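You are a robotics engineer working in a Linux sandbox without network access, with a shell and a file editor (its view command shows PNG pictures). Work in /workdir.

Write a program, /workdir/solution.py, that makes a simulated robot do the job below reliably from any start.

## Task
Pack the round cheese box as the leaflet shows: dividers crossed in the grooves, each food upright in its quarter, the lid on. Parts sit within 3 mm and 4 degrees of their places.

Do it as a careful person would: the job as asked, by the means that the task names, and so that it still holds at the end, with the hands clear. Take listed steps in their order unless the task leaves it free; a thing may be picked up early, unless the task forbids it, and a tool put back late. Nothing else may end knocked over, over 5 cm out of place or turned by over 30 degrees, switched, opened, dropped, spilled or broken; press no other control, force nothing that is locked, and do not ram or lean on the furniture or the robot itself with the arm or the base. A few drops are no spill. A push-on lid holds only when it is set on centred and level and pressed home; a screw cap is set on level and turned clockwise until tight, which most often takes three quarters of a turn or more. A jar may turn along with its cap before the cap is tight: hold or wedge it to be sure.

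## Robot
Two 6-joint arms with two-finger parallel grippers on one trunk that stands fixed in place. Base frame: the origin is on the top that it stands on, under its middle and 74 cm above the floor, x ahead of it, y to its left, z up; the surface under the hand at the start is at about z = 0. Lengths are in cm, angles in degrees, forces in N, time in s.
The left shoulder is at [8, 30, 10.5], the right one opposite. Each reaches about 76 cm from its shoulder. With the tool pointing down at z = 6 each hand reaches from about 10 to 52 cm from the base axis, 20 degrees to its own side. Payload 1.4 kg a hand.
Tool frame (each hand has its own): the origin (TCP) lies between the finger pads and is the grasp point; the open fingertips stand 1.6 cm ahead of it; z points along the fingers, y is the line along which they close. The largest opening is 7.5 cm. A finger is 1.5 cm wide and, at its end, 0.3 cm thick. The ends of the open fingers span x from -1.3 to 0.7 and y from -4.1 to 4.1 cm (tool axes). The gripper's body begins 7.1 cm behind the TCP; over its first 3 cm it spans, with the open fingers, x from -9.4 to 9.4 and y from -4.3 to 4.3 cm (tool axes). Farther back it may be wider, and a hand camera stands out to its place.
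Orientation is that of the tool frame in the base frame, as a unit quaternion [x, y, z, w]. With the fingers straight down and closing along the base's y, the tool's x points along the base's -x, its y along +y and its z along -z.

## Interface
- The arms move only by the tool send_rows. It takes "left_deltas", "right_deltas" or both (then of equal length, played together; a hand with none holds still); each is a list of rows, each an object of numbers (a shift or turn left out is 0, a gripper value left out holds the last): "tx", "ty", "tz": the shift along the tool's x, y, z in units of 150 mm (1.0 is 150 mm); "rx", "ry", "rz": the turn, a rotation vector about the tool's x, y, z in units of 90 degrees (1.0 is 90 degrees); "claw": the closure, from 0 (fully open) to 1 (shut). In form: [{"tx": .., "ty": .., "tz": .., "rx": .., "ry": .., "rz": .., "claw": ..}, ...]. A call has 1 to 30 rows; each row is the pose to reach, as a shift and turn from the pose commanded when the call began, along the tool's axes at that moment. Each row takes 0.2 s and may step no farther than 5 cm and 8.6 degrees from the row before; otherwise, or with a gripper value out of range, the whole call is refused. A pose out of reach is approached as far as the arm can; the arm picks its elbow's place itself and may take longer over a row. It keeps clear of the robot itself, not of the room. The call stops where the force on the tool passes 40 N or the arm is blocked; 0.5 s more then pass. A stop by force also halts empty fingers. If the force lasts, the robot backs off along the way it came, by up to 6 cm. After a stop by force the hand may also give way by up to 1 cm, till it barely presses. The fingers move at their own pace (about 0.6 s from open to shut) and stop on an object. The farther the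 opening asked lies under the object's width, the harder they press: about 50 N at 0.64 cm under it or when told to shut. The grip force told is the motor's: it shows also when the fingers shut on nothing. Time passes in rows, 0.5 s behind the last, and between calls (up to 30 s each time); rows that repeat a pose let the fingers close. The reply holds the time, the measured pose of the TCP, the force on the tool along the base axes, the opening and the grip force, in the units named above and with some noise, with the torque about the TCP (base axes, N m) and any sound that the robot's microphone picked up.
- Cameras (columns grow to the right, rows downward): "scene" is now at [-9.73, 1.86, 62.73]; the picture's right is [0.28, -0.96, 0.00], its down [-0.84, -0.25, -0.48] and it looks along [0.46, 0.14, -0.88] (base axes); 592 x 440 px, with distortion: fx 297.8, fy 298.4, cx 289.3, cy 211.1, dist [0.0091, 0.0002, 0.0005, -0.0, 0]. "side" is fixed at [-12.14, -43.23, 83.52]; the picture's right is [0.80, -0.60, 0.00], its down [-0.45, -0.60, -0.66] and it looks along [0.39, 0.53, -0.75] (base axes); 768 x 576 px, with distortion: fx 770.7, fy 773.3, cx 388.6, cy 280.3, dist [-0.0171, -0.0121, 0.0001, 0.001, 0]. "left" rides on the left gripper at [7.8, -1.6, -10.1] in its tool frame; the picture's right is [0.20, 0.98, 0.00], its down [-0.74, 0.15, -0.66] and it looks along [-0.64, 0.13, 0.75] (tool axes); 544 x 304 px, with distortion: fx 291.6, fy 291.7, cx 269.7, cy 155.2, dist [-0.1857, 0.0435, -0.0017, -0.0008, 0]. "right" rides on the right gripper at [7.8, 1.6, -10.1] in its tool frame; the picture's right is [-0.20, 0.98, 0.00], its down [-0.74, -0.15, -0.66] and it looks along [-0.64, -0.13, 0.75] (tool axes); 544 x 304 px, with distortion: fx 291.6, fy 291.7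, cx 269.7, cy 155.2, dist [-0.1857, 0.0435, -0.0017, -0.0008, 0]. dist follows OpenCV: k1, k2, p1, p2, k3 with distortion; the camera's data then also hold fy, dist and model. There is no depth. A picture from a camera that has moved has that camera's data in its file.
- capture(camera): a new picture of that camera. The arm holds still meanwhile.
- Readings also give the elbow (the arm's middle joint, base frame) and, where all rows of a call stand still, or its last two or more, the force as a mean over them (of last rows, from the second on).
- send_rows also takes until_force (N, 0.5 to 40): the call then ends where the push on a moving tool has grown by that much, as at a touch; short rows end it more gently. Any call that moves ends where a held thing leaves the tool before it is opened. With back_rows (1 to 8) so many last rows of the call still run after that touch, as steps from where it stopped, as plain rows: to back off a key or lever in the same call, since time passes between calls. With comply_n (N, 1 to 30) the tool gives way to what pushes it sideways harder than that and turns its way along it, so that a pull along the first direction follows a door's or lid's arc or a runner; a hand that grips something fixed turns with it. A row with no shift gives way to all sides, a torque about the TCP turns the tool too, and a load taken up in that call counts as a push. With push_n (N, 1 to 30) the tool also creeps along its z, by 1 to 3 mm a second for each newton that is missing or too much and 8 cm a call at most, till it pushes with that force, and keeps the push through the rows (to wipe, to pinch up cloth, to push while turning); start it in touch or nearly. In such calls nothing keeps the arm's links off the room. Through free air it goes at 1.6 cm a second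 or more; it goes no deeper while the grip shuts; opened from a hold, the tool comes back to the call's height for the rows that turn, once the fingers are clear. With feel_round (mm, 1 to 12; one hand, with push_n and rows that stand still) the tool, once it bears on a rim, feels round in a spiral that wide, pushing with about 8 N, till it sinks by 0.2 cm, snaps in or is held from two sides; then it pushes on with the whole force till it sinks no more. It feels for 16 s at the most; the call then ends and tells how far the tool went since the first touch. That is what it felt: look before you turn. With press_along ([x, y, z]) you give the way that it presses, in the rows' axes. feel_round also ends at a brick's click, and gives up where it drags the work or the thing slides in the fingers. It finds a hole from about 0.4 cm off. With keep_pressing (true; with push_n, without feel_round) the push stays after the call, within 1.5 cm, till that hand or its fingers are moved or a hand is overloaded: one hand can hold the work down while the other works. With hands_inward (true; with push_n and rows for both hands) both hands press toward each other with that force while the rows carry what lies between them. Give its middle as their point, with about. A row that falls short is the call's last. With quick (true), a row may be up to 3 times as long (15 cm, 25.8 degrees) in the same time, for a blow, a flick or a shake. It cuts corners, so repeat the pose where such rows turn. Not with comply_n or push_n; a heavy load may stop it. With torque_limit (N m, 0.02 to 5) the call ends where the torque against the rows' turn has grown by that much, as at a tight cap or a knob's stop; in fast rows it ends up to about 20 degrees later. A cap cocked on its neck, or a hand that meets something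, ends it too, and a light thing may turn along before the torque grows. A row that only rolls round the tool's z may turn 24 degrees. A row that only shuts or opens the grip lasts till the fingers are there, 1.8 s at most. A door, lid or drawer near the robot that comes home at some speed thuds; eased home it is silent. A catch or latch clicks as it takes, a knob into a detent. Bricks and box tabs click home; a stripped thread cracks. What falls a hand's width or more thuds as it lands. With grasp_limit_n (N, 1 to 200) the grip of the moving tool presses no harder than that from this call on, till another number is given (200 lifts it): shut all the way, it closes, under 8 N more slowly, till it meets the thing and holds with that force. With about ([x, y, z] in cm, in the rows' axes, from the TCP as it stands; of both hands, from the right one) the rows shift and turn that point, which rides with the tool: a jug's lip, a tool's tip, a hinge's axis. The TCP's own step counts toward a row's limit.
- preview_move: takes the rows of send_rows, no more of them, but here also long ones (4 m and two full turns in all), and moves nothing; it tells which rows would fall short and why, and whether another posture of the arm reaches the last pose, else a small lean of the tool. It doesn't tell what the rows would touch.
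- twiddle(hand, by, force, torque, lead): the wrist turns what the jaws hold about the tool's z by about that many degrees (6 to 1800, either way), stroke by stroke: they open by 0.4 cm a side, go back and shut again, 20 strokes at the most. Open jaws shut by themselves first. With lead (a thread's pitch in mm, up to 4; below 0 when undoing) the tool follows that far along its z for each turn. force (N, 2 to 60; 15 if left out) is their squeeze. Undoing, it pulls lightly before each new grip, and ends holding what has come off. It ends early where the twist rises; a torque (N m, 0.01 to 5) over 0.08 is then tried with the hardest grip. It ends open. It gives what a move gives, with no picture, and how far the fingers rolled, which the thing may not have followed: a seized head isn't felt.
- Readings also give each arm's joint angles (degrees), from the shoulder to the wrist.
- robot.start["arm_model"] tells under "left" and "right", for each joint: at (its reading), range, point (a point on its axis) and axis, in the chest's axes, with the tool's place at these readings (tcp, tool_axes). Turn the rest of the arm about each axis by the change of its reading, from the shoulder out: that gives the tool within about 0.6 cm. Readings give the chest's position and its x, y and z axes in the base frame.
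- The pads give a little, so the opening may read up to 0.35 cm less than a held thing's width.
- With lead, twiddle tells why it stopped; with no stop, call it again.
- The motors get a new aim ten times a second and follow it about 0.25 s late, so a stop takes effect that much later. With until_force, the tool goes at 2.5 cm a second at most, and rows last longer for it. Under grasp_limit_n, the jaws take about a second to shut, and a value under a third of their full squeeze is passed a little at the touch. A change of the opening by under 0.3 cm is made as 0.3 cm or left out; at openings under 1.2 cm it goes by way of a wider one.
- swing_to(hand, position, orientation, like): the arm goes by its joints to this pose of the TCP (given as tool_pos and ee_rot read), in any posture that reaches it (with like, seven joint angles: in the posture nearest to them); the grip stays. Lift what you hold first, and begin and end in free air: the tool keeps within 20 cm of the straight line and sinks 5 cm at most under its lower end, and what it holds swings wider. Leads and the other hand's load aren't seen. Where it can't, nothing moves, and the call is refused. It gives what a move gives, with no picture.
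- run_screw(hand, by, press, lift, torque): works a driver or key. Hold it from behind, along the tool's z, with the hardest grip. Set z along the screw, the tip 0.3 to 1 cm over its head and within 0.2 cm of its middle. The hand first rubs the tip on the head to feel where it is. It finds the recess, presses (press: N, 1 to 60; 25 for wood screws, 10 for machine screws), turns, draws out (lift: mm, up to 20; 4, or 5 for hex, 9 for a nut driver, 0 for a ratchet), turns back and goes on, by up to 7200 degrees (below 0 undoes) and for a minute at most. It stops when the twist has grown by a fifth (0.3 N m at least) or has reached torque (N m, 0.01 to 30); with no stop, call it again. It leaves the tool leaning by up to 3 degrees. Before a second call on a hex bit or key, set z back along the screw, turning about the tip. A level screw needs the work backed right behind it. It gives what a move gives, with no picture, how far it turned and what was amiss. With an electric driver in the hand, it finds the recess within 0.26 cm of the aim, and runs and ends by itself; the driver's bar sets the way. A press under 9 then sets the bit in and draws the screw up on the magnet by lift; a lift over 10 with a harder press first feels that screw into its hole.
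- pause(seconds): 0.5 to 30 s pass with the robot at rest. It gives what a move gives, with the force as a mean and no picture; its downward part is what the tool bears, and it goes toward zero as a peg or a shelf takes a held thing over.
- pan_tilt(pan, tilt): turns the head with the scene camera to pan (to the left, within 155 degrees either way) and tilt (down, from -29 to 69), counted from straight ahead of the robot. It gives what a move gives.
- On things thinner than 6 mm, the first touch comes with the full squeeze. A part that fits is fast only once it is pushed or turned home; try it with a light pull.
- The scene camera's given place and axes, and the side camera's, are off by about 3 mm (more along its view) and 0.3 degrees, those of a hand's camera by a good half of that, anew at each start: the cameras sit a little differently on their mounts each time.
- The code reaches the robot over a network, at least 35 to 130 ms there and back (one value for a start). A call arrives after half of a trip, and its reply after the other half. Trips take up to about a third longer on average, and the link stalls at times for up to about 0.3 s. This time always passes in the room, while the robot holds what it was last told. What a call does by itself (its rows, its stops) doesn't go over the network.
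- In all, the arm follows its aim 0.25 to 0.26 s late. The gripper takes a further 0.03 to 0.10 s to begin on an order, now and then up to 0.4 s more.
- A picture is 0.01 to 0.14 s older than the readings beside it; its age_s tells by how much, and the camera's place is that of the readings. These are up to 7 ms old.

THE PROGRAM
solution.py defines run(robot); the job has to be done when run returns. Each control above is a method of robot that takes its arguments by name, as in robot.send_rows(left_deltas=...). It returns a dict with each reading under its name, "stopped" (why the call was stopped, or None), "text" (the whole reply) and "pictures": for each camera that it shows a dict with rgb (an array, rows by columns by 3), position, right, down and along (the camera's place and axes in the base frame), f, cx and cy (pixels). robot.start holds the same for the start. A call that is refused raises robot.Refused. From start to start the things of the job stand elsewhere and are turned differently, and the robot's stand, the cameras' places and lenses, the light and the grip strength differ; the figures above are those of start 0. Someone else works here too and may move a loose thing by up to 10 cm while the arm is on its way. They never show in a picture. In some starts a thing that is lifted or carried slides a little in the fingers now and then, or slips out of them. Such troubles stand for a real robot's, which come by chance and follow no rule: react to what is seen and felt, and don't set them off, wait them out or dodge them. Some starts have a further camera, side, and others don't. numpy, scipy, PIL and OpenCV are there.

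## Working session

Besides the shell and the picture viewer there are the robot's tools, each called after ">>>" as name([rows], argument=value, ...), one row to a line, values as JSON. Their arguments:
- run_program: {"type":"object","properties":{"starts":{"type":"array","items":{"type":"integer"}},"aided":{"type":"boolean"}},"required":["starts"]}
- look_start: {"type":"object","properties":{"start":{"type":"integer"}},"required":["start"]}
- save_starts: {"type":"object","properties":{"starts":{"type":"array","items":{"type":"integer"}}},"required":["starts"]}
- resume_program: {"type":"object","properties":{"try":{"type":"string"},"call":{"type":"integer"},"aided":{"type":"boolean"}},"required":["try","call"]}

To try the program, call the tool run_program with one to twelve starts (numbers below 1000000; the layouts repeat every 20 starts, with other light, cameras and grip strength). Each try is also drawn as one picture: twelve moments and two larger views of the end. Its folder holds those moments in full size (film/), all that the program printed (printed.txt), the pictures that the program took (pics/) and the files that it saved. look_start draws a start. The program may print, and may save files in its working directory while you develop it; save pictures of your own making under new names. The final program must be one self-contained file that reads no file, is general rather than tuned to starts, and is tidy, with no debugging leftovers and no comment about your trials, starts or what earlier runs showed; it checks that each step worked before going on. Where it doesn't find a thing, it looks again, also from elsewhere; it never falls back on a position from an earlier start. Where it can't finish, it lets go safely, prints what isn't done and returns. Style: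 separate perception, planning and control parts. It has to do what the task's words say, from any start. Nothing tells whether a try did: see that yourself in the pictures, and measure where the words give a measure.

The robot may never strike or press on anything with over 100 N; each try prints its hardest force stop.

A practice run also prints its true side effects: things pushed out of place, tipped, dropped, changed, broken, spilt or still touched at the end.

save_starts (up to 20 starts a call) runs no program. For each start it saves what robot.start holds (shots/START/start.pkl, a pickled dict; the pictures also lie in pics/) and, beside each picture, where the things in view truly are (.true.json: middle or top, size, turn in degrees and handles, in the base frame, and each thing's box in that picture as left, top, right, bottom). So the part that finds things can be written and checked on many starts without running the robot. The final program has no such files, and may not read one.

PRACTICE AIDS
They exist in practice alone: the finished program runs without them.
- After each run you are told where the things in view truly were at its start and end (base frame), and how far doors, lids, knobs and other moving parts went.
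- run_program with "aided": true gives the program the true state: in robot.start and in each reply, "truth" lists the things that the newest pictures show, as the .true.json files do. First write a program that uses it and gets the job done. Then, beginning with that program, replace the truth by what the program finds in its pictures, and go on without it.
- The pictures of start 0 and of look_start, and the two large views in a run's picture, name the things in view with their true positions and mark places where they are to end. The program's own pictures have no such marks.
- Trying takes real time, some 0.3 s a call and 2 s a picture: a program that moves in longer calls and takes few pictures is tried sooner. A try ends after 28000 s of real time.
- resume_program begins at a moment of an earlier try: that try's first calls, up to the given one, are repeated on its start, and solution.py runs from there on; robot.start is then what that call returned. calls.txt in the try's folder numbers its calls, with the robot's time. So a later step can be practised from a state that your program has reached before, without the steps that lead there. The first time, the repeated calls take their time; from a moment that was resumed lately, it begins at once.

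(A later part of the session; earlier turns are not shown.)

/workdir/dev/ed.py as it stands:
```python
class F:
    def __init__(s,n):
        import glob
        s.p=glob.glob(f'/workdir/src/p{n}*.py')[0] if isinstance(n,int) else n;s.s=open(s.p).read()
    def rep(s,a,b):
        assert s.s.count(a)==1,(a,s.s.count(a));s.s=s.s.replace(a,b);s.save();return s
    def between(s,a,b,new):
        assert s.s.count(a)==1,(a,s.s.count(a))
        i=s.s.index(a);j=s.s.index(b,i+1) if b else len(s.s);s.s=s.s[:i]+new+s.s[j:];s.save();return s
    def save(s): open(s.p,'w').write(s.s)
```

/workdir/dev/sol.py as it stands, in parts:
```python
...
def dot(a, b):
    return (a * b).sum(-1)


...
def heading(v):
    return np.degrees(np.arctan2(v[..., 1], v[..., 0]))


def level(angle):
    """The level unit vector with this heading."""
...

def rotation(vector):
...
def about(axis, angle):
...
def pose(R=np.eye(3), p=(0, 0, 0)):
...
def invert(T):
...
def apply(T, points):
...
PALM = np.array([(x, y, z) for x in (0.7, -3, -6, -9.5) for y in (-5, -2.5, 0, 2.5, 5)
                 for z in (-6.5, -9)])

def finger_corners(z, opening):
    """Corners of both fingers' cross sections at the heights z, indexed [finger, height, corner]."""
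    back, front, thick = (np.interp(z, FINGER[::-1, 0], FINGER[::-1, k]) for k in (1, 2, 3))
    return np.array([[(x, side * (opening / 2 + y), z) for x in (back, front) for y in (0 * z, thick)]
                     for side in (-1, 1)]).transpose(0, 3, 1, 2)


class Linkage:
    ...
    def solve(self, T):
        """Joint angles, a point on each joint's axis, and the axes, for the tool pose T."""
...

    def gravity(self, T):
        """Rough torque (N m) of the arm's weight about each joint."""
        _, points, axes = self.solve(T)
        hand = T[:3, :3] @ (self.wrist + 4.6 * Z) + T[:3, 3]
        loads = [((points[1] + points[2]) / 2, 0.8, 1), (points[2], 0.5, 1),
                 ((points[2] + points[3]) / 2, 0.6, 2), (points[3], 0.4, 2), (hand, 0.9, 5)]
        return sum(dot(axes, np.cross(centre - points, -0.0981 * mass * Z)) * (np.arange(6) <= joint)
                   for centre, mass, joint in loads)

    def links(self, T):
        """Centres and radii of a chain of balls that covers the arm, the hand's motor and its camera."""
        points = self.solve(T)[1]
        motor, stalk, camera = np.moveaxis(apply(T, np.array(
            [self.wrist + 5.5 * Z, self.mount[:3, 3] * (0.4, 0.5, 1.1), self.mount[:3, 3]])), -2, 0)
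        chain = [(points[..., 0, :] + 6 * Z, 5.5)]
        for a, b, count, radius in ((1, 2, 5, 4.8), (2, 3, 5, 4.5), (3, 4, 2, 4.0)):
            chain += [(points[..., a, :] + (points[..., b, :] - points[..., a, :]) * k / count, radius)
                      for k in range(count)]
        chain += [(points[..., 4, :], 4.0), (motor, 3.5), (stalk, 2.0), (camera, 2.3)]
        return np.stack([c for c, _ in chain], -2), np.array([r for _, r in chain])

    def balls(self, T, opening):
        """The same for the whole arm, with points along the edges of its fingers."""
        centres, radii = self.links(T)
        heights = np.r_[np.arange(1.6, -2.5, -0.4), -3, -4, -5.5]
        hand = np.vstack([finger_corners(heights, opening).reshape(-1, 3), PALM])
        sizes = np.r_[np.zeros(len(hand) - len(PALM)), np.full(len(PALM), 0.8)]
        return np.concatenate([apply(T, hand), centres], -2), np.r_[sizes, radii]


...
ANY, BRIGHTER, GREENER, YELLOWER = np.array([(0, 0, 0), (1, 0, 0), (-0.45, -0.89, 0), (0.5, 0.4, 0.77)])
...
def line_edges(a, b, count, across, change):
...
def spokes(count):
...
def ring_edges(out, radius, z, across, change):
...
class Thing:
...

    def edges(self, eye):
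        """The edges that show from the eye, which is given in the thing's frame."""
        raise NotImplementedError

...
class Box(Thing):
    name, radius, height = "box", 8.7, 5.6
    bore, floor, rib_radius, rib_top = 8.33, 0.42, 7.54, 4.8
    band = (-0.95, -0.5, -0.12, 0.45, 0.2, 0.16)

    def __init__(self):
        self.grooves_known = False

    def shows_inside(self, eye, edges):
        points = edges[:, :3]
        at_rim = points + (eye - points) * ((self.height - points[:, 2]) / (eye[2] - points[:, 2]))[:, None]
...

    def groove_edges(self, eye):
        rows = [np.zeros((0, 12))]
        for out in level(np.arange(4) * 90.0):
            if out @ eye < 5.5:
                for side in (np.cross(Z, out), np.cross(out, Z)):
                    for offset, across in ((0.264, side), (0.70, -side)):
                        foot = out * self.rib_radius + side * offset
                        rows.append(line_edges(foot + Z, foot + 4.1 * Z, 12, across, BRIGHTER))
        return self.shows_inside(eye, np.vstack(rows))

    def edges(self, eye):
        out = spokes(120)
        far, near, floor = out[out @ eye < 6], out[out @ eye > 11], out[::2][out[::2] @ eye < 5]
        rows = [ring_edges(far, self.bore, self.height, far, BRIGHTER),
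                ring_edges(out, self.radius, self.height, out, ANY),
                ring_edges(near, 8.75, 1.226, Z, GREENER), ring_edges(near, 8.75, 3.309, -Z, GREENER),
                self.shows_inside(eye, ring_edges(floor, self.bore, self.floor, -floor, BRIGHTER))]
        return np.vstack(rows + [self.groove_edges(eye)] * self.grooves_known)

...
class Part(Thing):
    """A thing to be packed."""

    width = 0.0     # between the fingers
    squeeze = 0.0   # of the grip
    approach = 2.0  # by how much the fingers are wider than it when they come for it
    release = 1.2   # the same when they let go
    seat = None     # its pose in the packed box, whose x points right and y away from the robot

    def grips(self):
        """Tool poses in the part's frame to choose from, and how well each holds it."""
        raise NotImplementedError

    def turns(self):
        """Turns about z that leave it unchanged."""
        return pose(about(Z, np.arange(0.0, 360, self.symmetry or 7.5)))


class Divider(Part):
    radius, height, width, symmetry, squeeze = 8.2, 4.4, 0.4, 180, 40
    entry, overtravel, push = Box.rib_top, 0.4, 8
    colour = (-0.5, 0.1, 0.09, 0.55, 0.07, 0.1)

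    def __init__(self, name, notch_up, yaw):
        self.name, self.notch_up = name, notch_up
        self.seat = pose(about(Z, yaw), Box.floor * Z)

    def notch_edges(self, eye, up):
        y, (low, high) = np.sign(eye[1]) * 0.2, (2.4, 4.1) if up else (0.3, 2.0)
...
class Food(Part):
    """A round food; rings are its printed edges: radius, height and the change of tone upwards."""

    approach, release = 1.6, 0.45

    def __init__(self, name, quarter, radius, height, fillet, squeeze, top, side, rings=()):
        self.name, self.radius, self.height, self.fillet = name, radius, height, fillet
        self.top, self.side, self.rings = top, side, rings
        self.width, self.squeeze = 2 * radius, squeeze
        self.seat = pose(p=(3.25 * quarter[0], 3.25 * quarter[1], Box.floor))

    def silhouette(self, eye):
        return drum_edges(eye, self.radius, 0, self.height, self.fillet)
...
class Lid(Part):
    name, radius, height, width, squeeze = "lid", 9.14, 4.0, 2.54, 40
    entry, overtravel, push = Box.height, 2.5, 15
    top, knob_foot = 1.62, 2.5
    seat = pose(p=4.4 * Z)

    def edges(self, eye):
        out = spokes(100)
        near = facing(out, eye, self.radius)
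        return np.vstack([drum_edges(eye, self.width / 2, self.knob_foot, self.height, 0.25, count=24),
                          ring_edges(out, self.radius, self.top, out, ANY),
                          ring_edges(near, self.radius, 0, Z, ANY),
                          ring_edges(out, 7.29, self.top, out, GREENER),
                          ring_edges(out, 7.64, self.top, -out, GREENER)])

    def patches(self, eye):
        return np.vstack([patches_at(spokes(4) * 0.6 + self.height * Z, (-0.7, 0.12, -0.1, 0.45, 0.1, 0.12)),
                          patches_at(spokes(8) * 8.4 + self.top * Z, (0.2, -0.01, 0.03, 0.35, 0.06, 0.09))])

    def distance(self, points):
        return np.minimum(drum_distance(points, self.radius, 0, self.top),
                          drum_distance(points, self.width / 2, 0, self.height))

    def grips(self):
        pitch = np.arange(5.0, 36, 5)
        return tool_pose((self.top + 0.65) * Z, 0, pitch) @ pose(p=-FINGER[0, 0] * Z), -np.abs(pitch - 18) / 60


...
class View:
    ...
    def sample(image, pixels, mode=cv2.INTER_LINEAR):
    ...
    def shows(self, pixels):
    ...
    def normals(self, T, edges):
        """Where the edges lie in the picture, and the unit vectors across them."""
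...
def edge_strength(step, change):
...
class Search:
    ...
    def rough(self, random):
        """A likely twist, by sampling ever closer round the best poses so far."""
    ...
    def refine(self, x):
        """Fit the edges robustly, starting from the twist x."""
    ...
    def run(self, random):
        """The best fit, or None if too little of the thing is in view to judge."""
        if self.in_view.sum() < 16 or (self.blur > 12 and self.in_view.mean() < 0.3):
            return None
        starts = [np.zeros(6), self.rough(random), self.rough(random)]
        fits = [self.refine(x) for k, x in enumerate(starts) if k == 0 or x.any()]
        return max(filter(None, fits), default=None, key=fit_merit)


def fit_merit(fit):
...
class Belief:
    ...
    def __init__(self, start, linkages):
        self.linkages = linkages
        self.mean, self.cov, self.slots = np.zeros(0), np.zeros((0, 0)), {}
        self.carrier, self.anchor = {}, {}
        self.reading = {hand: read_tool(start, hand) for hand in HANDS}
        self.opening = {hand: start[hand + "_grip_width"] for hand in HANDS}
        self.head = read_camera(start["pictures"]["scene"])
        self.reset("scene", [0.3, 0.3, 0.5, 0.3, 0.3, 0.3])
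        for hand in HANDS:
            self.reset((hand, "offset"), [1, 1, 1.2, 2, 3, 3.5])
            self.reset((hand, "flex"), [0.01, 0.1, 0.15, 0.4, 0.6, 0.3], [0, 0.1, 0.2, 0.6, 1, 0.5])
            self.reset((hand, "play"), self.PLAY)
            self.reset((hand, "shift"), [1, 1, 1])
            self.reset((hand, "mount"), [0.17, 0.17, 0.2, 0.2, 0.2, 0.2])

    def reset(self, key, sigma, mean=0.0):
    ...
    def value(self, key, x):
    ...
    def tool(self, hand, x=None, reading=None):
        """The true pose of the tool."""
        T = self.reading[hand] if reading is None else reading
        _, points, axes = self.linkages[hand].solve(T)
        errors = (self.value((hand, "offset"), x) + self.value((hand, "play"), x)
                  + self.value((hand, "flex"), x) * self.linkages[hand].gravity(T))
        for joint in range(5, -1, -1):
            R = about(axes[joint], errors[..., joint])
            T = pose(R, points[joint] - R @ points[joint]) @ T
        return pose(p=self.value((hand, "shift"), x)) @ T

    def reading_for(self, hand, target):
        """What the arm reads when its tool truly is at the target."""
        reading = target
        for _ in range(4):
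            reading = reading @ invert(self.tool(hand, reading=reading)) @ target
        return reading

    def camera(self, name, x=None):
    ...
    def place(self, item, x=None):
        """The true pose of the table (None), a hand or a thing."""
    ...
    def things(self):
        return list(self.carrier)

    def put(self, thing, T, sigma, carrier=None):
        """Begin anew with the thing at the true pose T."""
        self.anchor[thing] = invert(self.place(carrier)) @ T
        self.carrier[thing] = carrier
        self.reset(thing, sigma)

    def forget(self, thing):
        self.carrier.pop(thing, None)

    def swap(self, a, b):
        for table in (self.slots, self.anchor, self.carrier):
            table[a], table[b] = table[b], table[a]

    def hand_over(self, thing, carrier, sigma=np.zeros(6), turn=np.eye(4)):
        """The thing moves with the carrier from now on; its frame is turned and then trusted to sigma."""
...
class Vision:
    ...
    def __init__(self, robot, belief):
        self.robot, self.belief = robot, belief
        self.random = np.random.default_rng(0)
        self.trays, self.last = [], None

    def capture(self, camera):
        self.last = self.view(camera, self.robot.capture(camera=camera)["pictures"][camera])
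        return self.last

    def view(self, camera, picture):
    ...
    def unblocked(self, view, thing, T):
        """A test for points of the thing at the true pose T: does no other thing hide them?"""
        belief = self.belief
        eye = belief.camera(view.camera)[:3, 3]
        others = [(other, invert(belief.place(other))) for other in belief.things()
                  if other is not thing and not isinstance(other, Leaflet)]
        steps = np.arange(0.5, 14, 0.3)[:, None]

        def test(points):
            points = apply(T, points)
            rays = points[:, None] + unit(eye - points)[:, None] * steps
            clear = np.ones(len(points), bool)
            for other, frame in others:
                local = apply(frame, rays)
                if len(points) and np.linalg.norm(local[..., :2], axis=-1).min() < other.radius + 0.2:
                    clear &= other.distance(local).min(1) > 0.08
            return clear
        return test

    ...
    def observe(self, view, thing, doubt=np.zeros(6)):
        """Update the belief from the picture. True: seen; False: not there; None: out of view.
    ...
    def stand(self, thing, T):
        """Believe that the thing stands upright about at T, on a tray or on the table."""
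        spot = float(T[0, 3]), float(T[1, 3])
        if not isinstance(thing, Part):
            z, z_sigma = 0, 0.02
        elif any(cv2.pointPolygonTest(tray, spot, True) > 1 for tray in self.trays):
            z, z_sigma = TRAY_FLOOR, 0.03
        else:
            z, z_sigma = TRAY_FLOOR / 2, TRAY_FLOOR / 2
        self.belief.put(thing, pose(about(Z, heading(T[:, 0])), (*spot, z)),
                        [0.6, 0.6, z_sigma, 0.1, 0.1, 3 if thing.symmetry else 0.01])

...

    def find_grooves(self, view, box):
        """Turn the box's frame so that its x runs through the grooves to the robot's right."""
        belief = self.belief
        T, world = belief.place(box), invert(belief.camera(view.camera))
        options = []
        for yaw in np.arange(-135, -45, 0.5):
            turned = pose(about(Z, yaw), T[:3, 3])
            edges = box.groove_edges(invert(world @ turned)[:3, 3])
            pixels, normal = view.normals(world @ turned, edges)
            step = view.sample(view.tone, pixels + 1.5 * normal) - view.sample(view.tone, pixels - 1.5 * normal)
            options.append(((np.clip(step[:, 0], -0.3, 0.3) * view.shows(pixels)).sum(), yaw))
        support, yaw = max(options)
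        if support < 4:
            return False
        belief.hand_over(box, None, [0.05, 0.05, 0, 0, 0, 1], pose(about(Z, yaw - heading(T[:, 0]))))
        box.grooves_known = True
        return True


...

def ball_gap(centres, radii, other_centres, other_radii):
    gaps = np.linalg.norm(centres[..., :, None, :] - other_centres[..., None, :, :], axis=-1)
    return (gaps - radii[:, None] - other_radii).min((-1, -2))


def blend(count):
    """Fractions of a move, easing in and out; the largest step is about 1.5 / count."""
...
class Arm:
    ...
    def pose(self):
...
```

View /workdir/dev/m0.png

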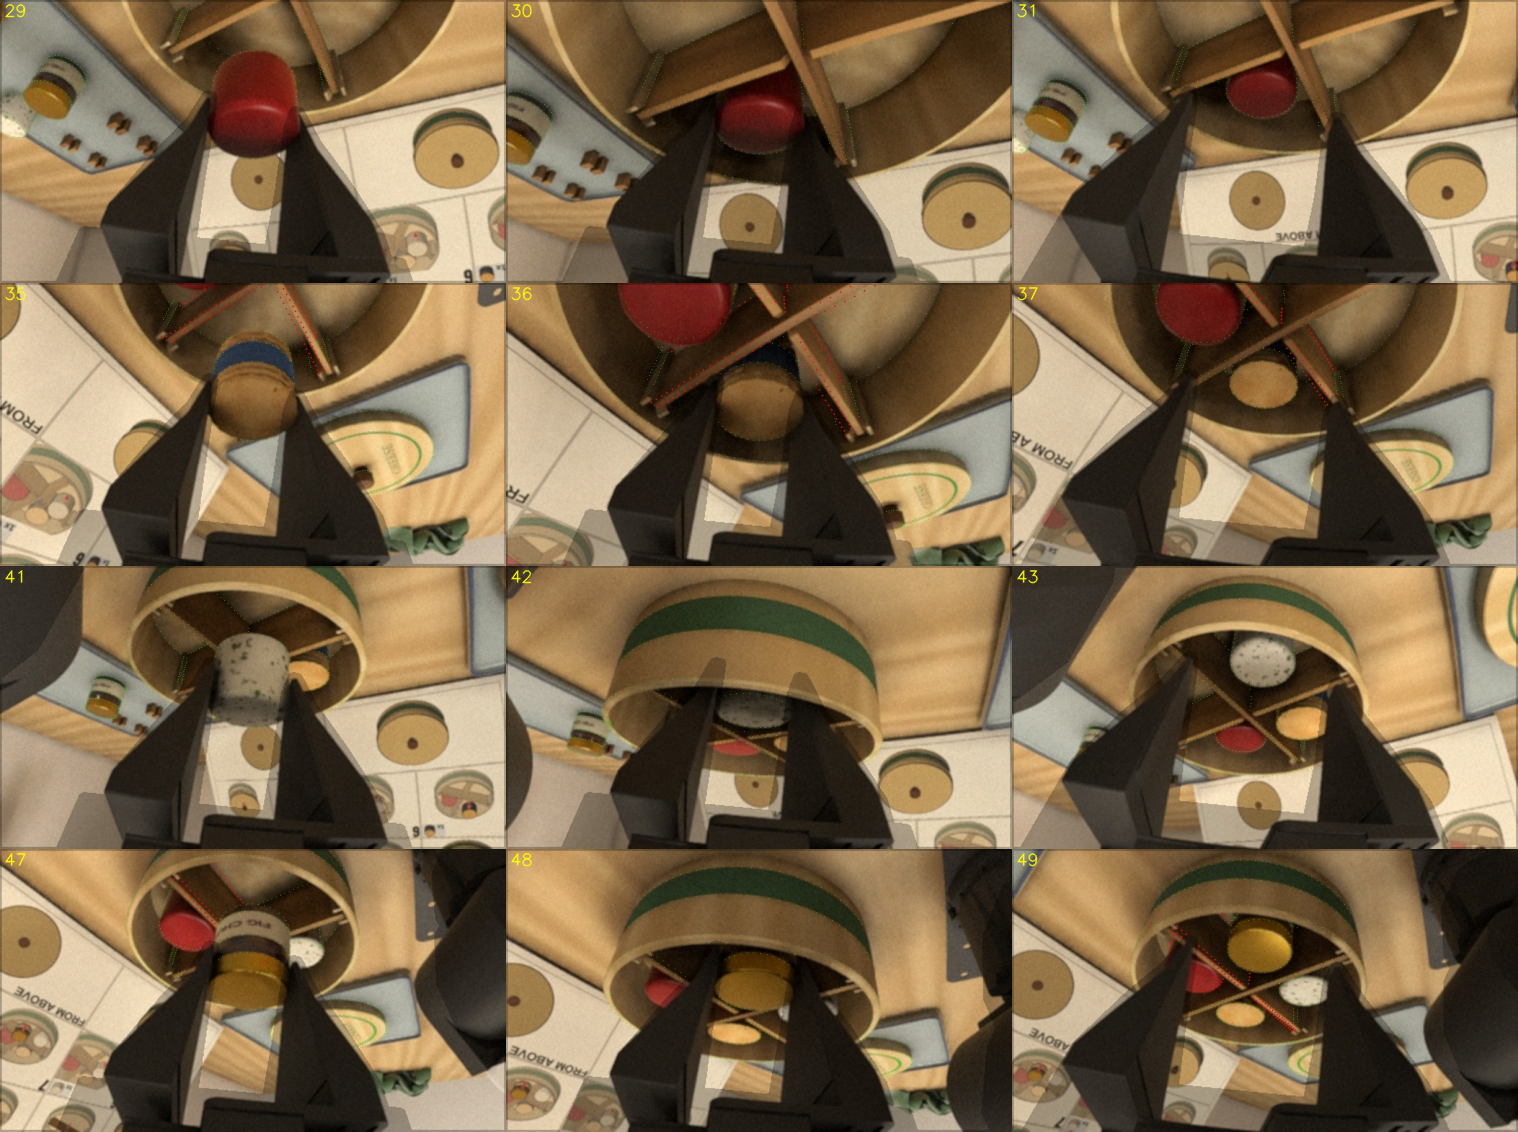

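```bash
cd /workdir/dev; cp -r ../src ../src_v1; cat > edit1.py <<'E'
from ed import F
f=F(1)
f.between('    def gravity(self, T):','    def links(self, T):','''    def turned(self, T, angles):
        """The tool pose T after each joint has turned by its angle."""
        _, points, axes = self.solve(T)
        for joint in range(5, -1, -1):
            R = rotation(axes[..., joint, :] * angles[..., joint, None])
            T = pose(R, points[..., joint, :] - dot(R, points[..., None, joint, :])) @ T
        return T

    def gravity(self, T):
        """Rough torque (N m) of the arm's weight about each joint."""
        _, points, axes = self.solve(T)
        _, shoulder, elbow, knuckle = np.moveaxis(points, -2, 0)[:4]
        hand = T[..., :3, :3] @ (self.wrist + 4.6 * Z) + T[..., :3, 3]
        loads = [((shoulder + elbow) / 2, 0.8, 1), (elbow, 0.5, 1), ((elbow + knuckle) / 2, 0.6, 2),
                 (knuckle, 0.4, 2), (hand, 0.9, 5)]
        return sum(dot(axes, np.cross(centre[..., None, :] - points, -0.0981 * mass * Z)) * (np.arange(6) <= joint)
                   for centre, mass, joint in loads)

''')
f.rep('''    def balls(self, T, opening):''','''    def self_gap(self, T):
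        """From the hand to its own shoulder and upper arm; the robot won't go where this is negative."""
        centres, radii = self.links(T)
        hand = np.concatenate([centres[..., self.HAND, :], apply(T, PALM)], -2)
        sizes = np.r_[radii[self.HAND] + 0.4, np.full(len(PALM), 0.8)]
        return ball_gap(hand, sizes, centres[..., self.UPPER_ARM, :], radii[self.UPPER_ARM])

    def balls(self, T, opening):''')
f.rep('"""The same for the whole arm, with points along the edges of its fingers."""','"""The chain of links, with points on the palm and along the edges of the fingers."""')
f.rep('''def finger_corners(z, opening):''','''def ball_gap(centres, radii, other_centres, other_radii):
    gaps = np.linalg.norm(centres[..., :, None, :] - other_centres[..., None, :, :], axis=-1)
    return (gaps - radii[:, None] - other_radii).min((-1, -2))


def finger_corners(z, opening):''')
f.rep('8.33, 0.42, 7.54','8.33, 0.5, 7.54')
f.rep('''        self.grooves_known = False

''','''        self.grooves_known = False
        self.filled = set()  # headings of the pairs of grooves that hold a divider

''')
f.between('    def groove_edges(self, eye):','    def edges(self, eye):\n        out = spokes(120)','''    def groove_edges(self, eye):
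        """The ribs beside the empty grooves, and the tops of the dividers in the others."""
        rows = [np.zeros((0, 12))]
        for yaw in (0, 90, 180, 270):
            out = level(yaw)
            for side in (np.cross(Z, out), np.cross(out, Z)):
                if yaw % 180 in self.filled:
                    top = side * Divider.width / 2 + (self.floor + Divider.height) * Z
                    rows.append(line_edges(top + 0.8 * out, top + 7.4 * out, 14, -side,
                                           BRIGHTER if side @ eye > 1 else ANY))
                elif out @ eye < 5.5:
                    for offset, across in ((0.264, side), (0.70, -side)):
                        foot = out * self.rib_radius + side * offset
                        rows.append(line_edges(foot + Z, foot + 4.1 * Z, 12, across, BRIGHTER))
        return self.shows_inside(eye, np.vstack(rows))

''')
f.rep('ring_edges(floor, self.bore, self.floor, -floor, BRIGHTER)','ring_edges(floor, self.bore, 0.42, -floor, BRIGHTER)')
f.rep('''    approach = 2.0  # by how much the fingers are wider than it when they come for it
    release = 1.2   # the same when they let go
''','''    play = (1.2, 2.0)  # by how much the open fingers are wider than it: at least, and where there is room
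''')
f.rep('''    width = 0.0     # between the fingers
    squeeze = 0.0   # of the grip
''','''    width = 0.0        # between the fingers
    squeeze = 0.0      # of the grip
''')
f.rep("    seat = None     # its","    seat = None        # its")
f.rep("    approach, release = 1.6, 0.45\n","    play = (0.45, 1.6)\n")
f.rep('''        self.name, self.notch_up = name, notch_up
''','''        self.name, self.notch_up, self.yaw = name, notch_up, yaw
''')
f.rep("entry, overtravel, push = Box.rib_top, 0.4, 8","entry, pushes = Box.rib_top, (8, 12)")
f.rep("entry, overtravel, push = Box.height, 2.5, 15","entry, pushes = Box.height, (20, 30)")

f=F(2)
f.rep('''        self.carrier, self.anchor = {}, {}
''','''        self.carrier, self.anchor, self.lost = {}, {}, set()
''')
f.between('''        _, points, axes = self.linkages[hand].solve(T)
        errors''','    def reading_for','''        errors = (self.value((hand, "offset"), x) + self.value((hand, "play"), x)
                  + self.value((hand, "flex"), x) * self.linkages[hand].gravity(T))
        return pose(p=self.value((hand, "shift"), x)) @ self.linkages[hand].turned(T, errors)

''')
f.rep('''    def reading_for(self, hand, target):''','''    def reading_for(self, hand, target, rounds=4):''').rep("for _ in range(4):\n            reading =","for _ in range(rounds):\n            reading =")
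f.rep('''        return list(self.carrier)
''','''        """The things whose places are known."""
        return [thing for thing, carrier in self.carrier.items() if not {thing, carrier} & self.lost]

    def load(self, hand):
        return next((thing for thing in self.things() if self.carrier[thing] == hand), None)
''')
f.rep('''        self.reset(thing, sigma)

    def forget(self, thing):
        self.carrier.pop(thing, None)
''','''        self.reset(thing, sigma)
        self.lost.discard(thing)

    def forget(self, thing):
        """The thing, and so what it carries, has to be searched for."""
        if self.carrier.get(thing) is not None:
            self.hand_over(thing, None)
        self.lost.add(thing)
''')
f.rep('''    def put(self, thing, T, sigma, carrier=None):
        """Begin anew with the thing at the true pose T."""
        self.anchor[thing] = invert(self.place(carrier)) @ T
        self.carrier[thing] = carrier
''','''    def put(self, thing, T, sigma):
        """Begin anew with the thing at the true pose T."""
        self.anchor[thing], self.carrier[thing] = T, None
''')
f.rep('''        self.trays, self.last = [], None

    def capture(self, camera):
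        self.last = self.view(camera, self.robot.capture(camera=camera)["pictures"][camera])
        return self.last
''','''        self.trays = []

    def capture(self, camera):
        return self.view(camera, self.robot.capture(camera=camera)["pictures"][camera])
''')
f.rep('''        starts = [np.zeros(6), self.rough(random), self.rough(random)]
        fits = [self.refine(x) for k, x in enumerate(starts) if k == 0 or x.any()]
        return max(filter(None, fits), default=None, key=fit_merit)
''','''        unmoved = self.refine(np.zeros(6))
        moved = [self.refine(x) for x in (self.rough(random), self.rough(random)) if x.any()]
        return max(filter(None, [unmoved, *moved]), default=None,
                   key=lambda fit: fit_merit(fit) + 0.04 * (fit is unmoved))
''')
f.rep('''        if not isinstance(thing, Part):
            z, z_sigma = 0, 0.02
''','''        yaw = heading(T[:, 0]) if thing.symmetry else thing.last_yaw
        if not isinstance(thing, Part):
            z, z_sigma = 0, 0.02
''').rep("pose(about(Z, heading(T[:, 0])), (*spot, z))","pose(about(Z, yaw), (*spot, z))")
f.rep('''        belief = self.belief
        belief.forget(thing)
        taken''','''        belief = self.belief
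        taken''')
f.between('    def find_grooves(self, view, box):',None,'''    def find_grooves(self, view, box):
        """Turn the box's frame, by less than 45 degrees, so that its x runs through a pair of grooves."""
        belief = self.belief
        T = invert(belief.camera(view.camera)) @ belief.place(box)
        options = []
        for yaw in np.arange(-45, 45, 0.5):
            turned = T @ pose(about(Z, yaw))
            edges = box.groove_edges(invert(turned)[:3, 3])
            pixels, normal = view.normals(turned, edges)
            step = view.sample(view.tone, pixels + 1.5 * normal) - view.sample(view.tone, pixels - 1.5 * normal)
            options.append(((np.clip(edge_strength(step, edges[:, 9:]), -0.3, 0.3) * view.shows(pixels)).sum(), yaw))
        support, yaw = max(options)
        if support > np.median(options, 0)[0] + 4:
            belief.put(box, belief.place(box) @ pose(about(Z, yaw)), [0.3, 0.3, 0.02, 0.1, 0.1, 1])
            box.grooves_known = bool(self.observe(view, box))


''')
E
echo
```

```text
(no output)
```

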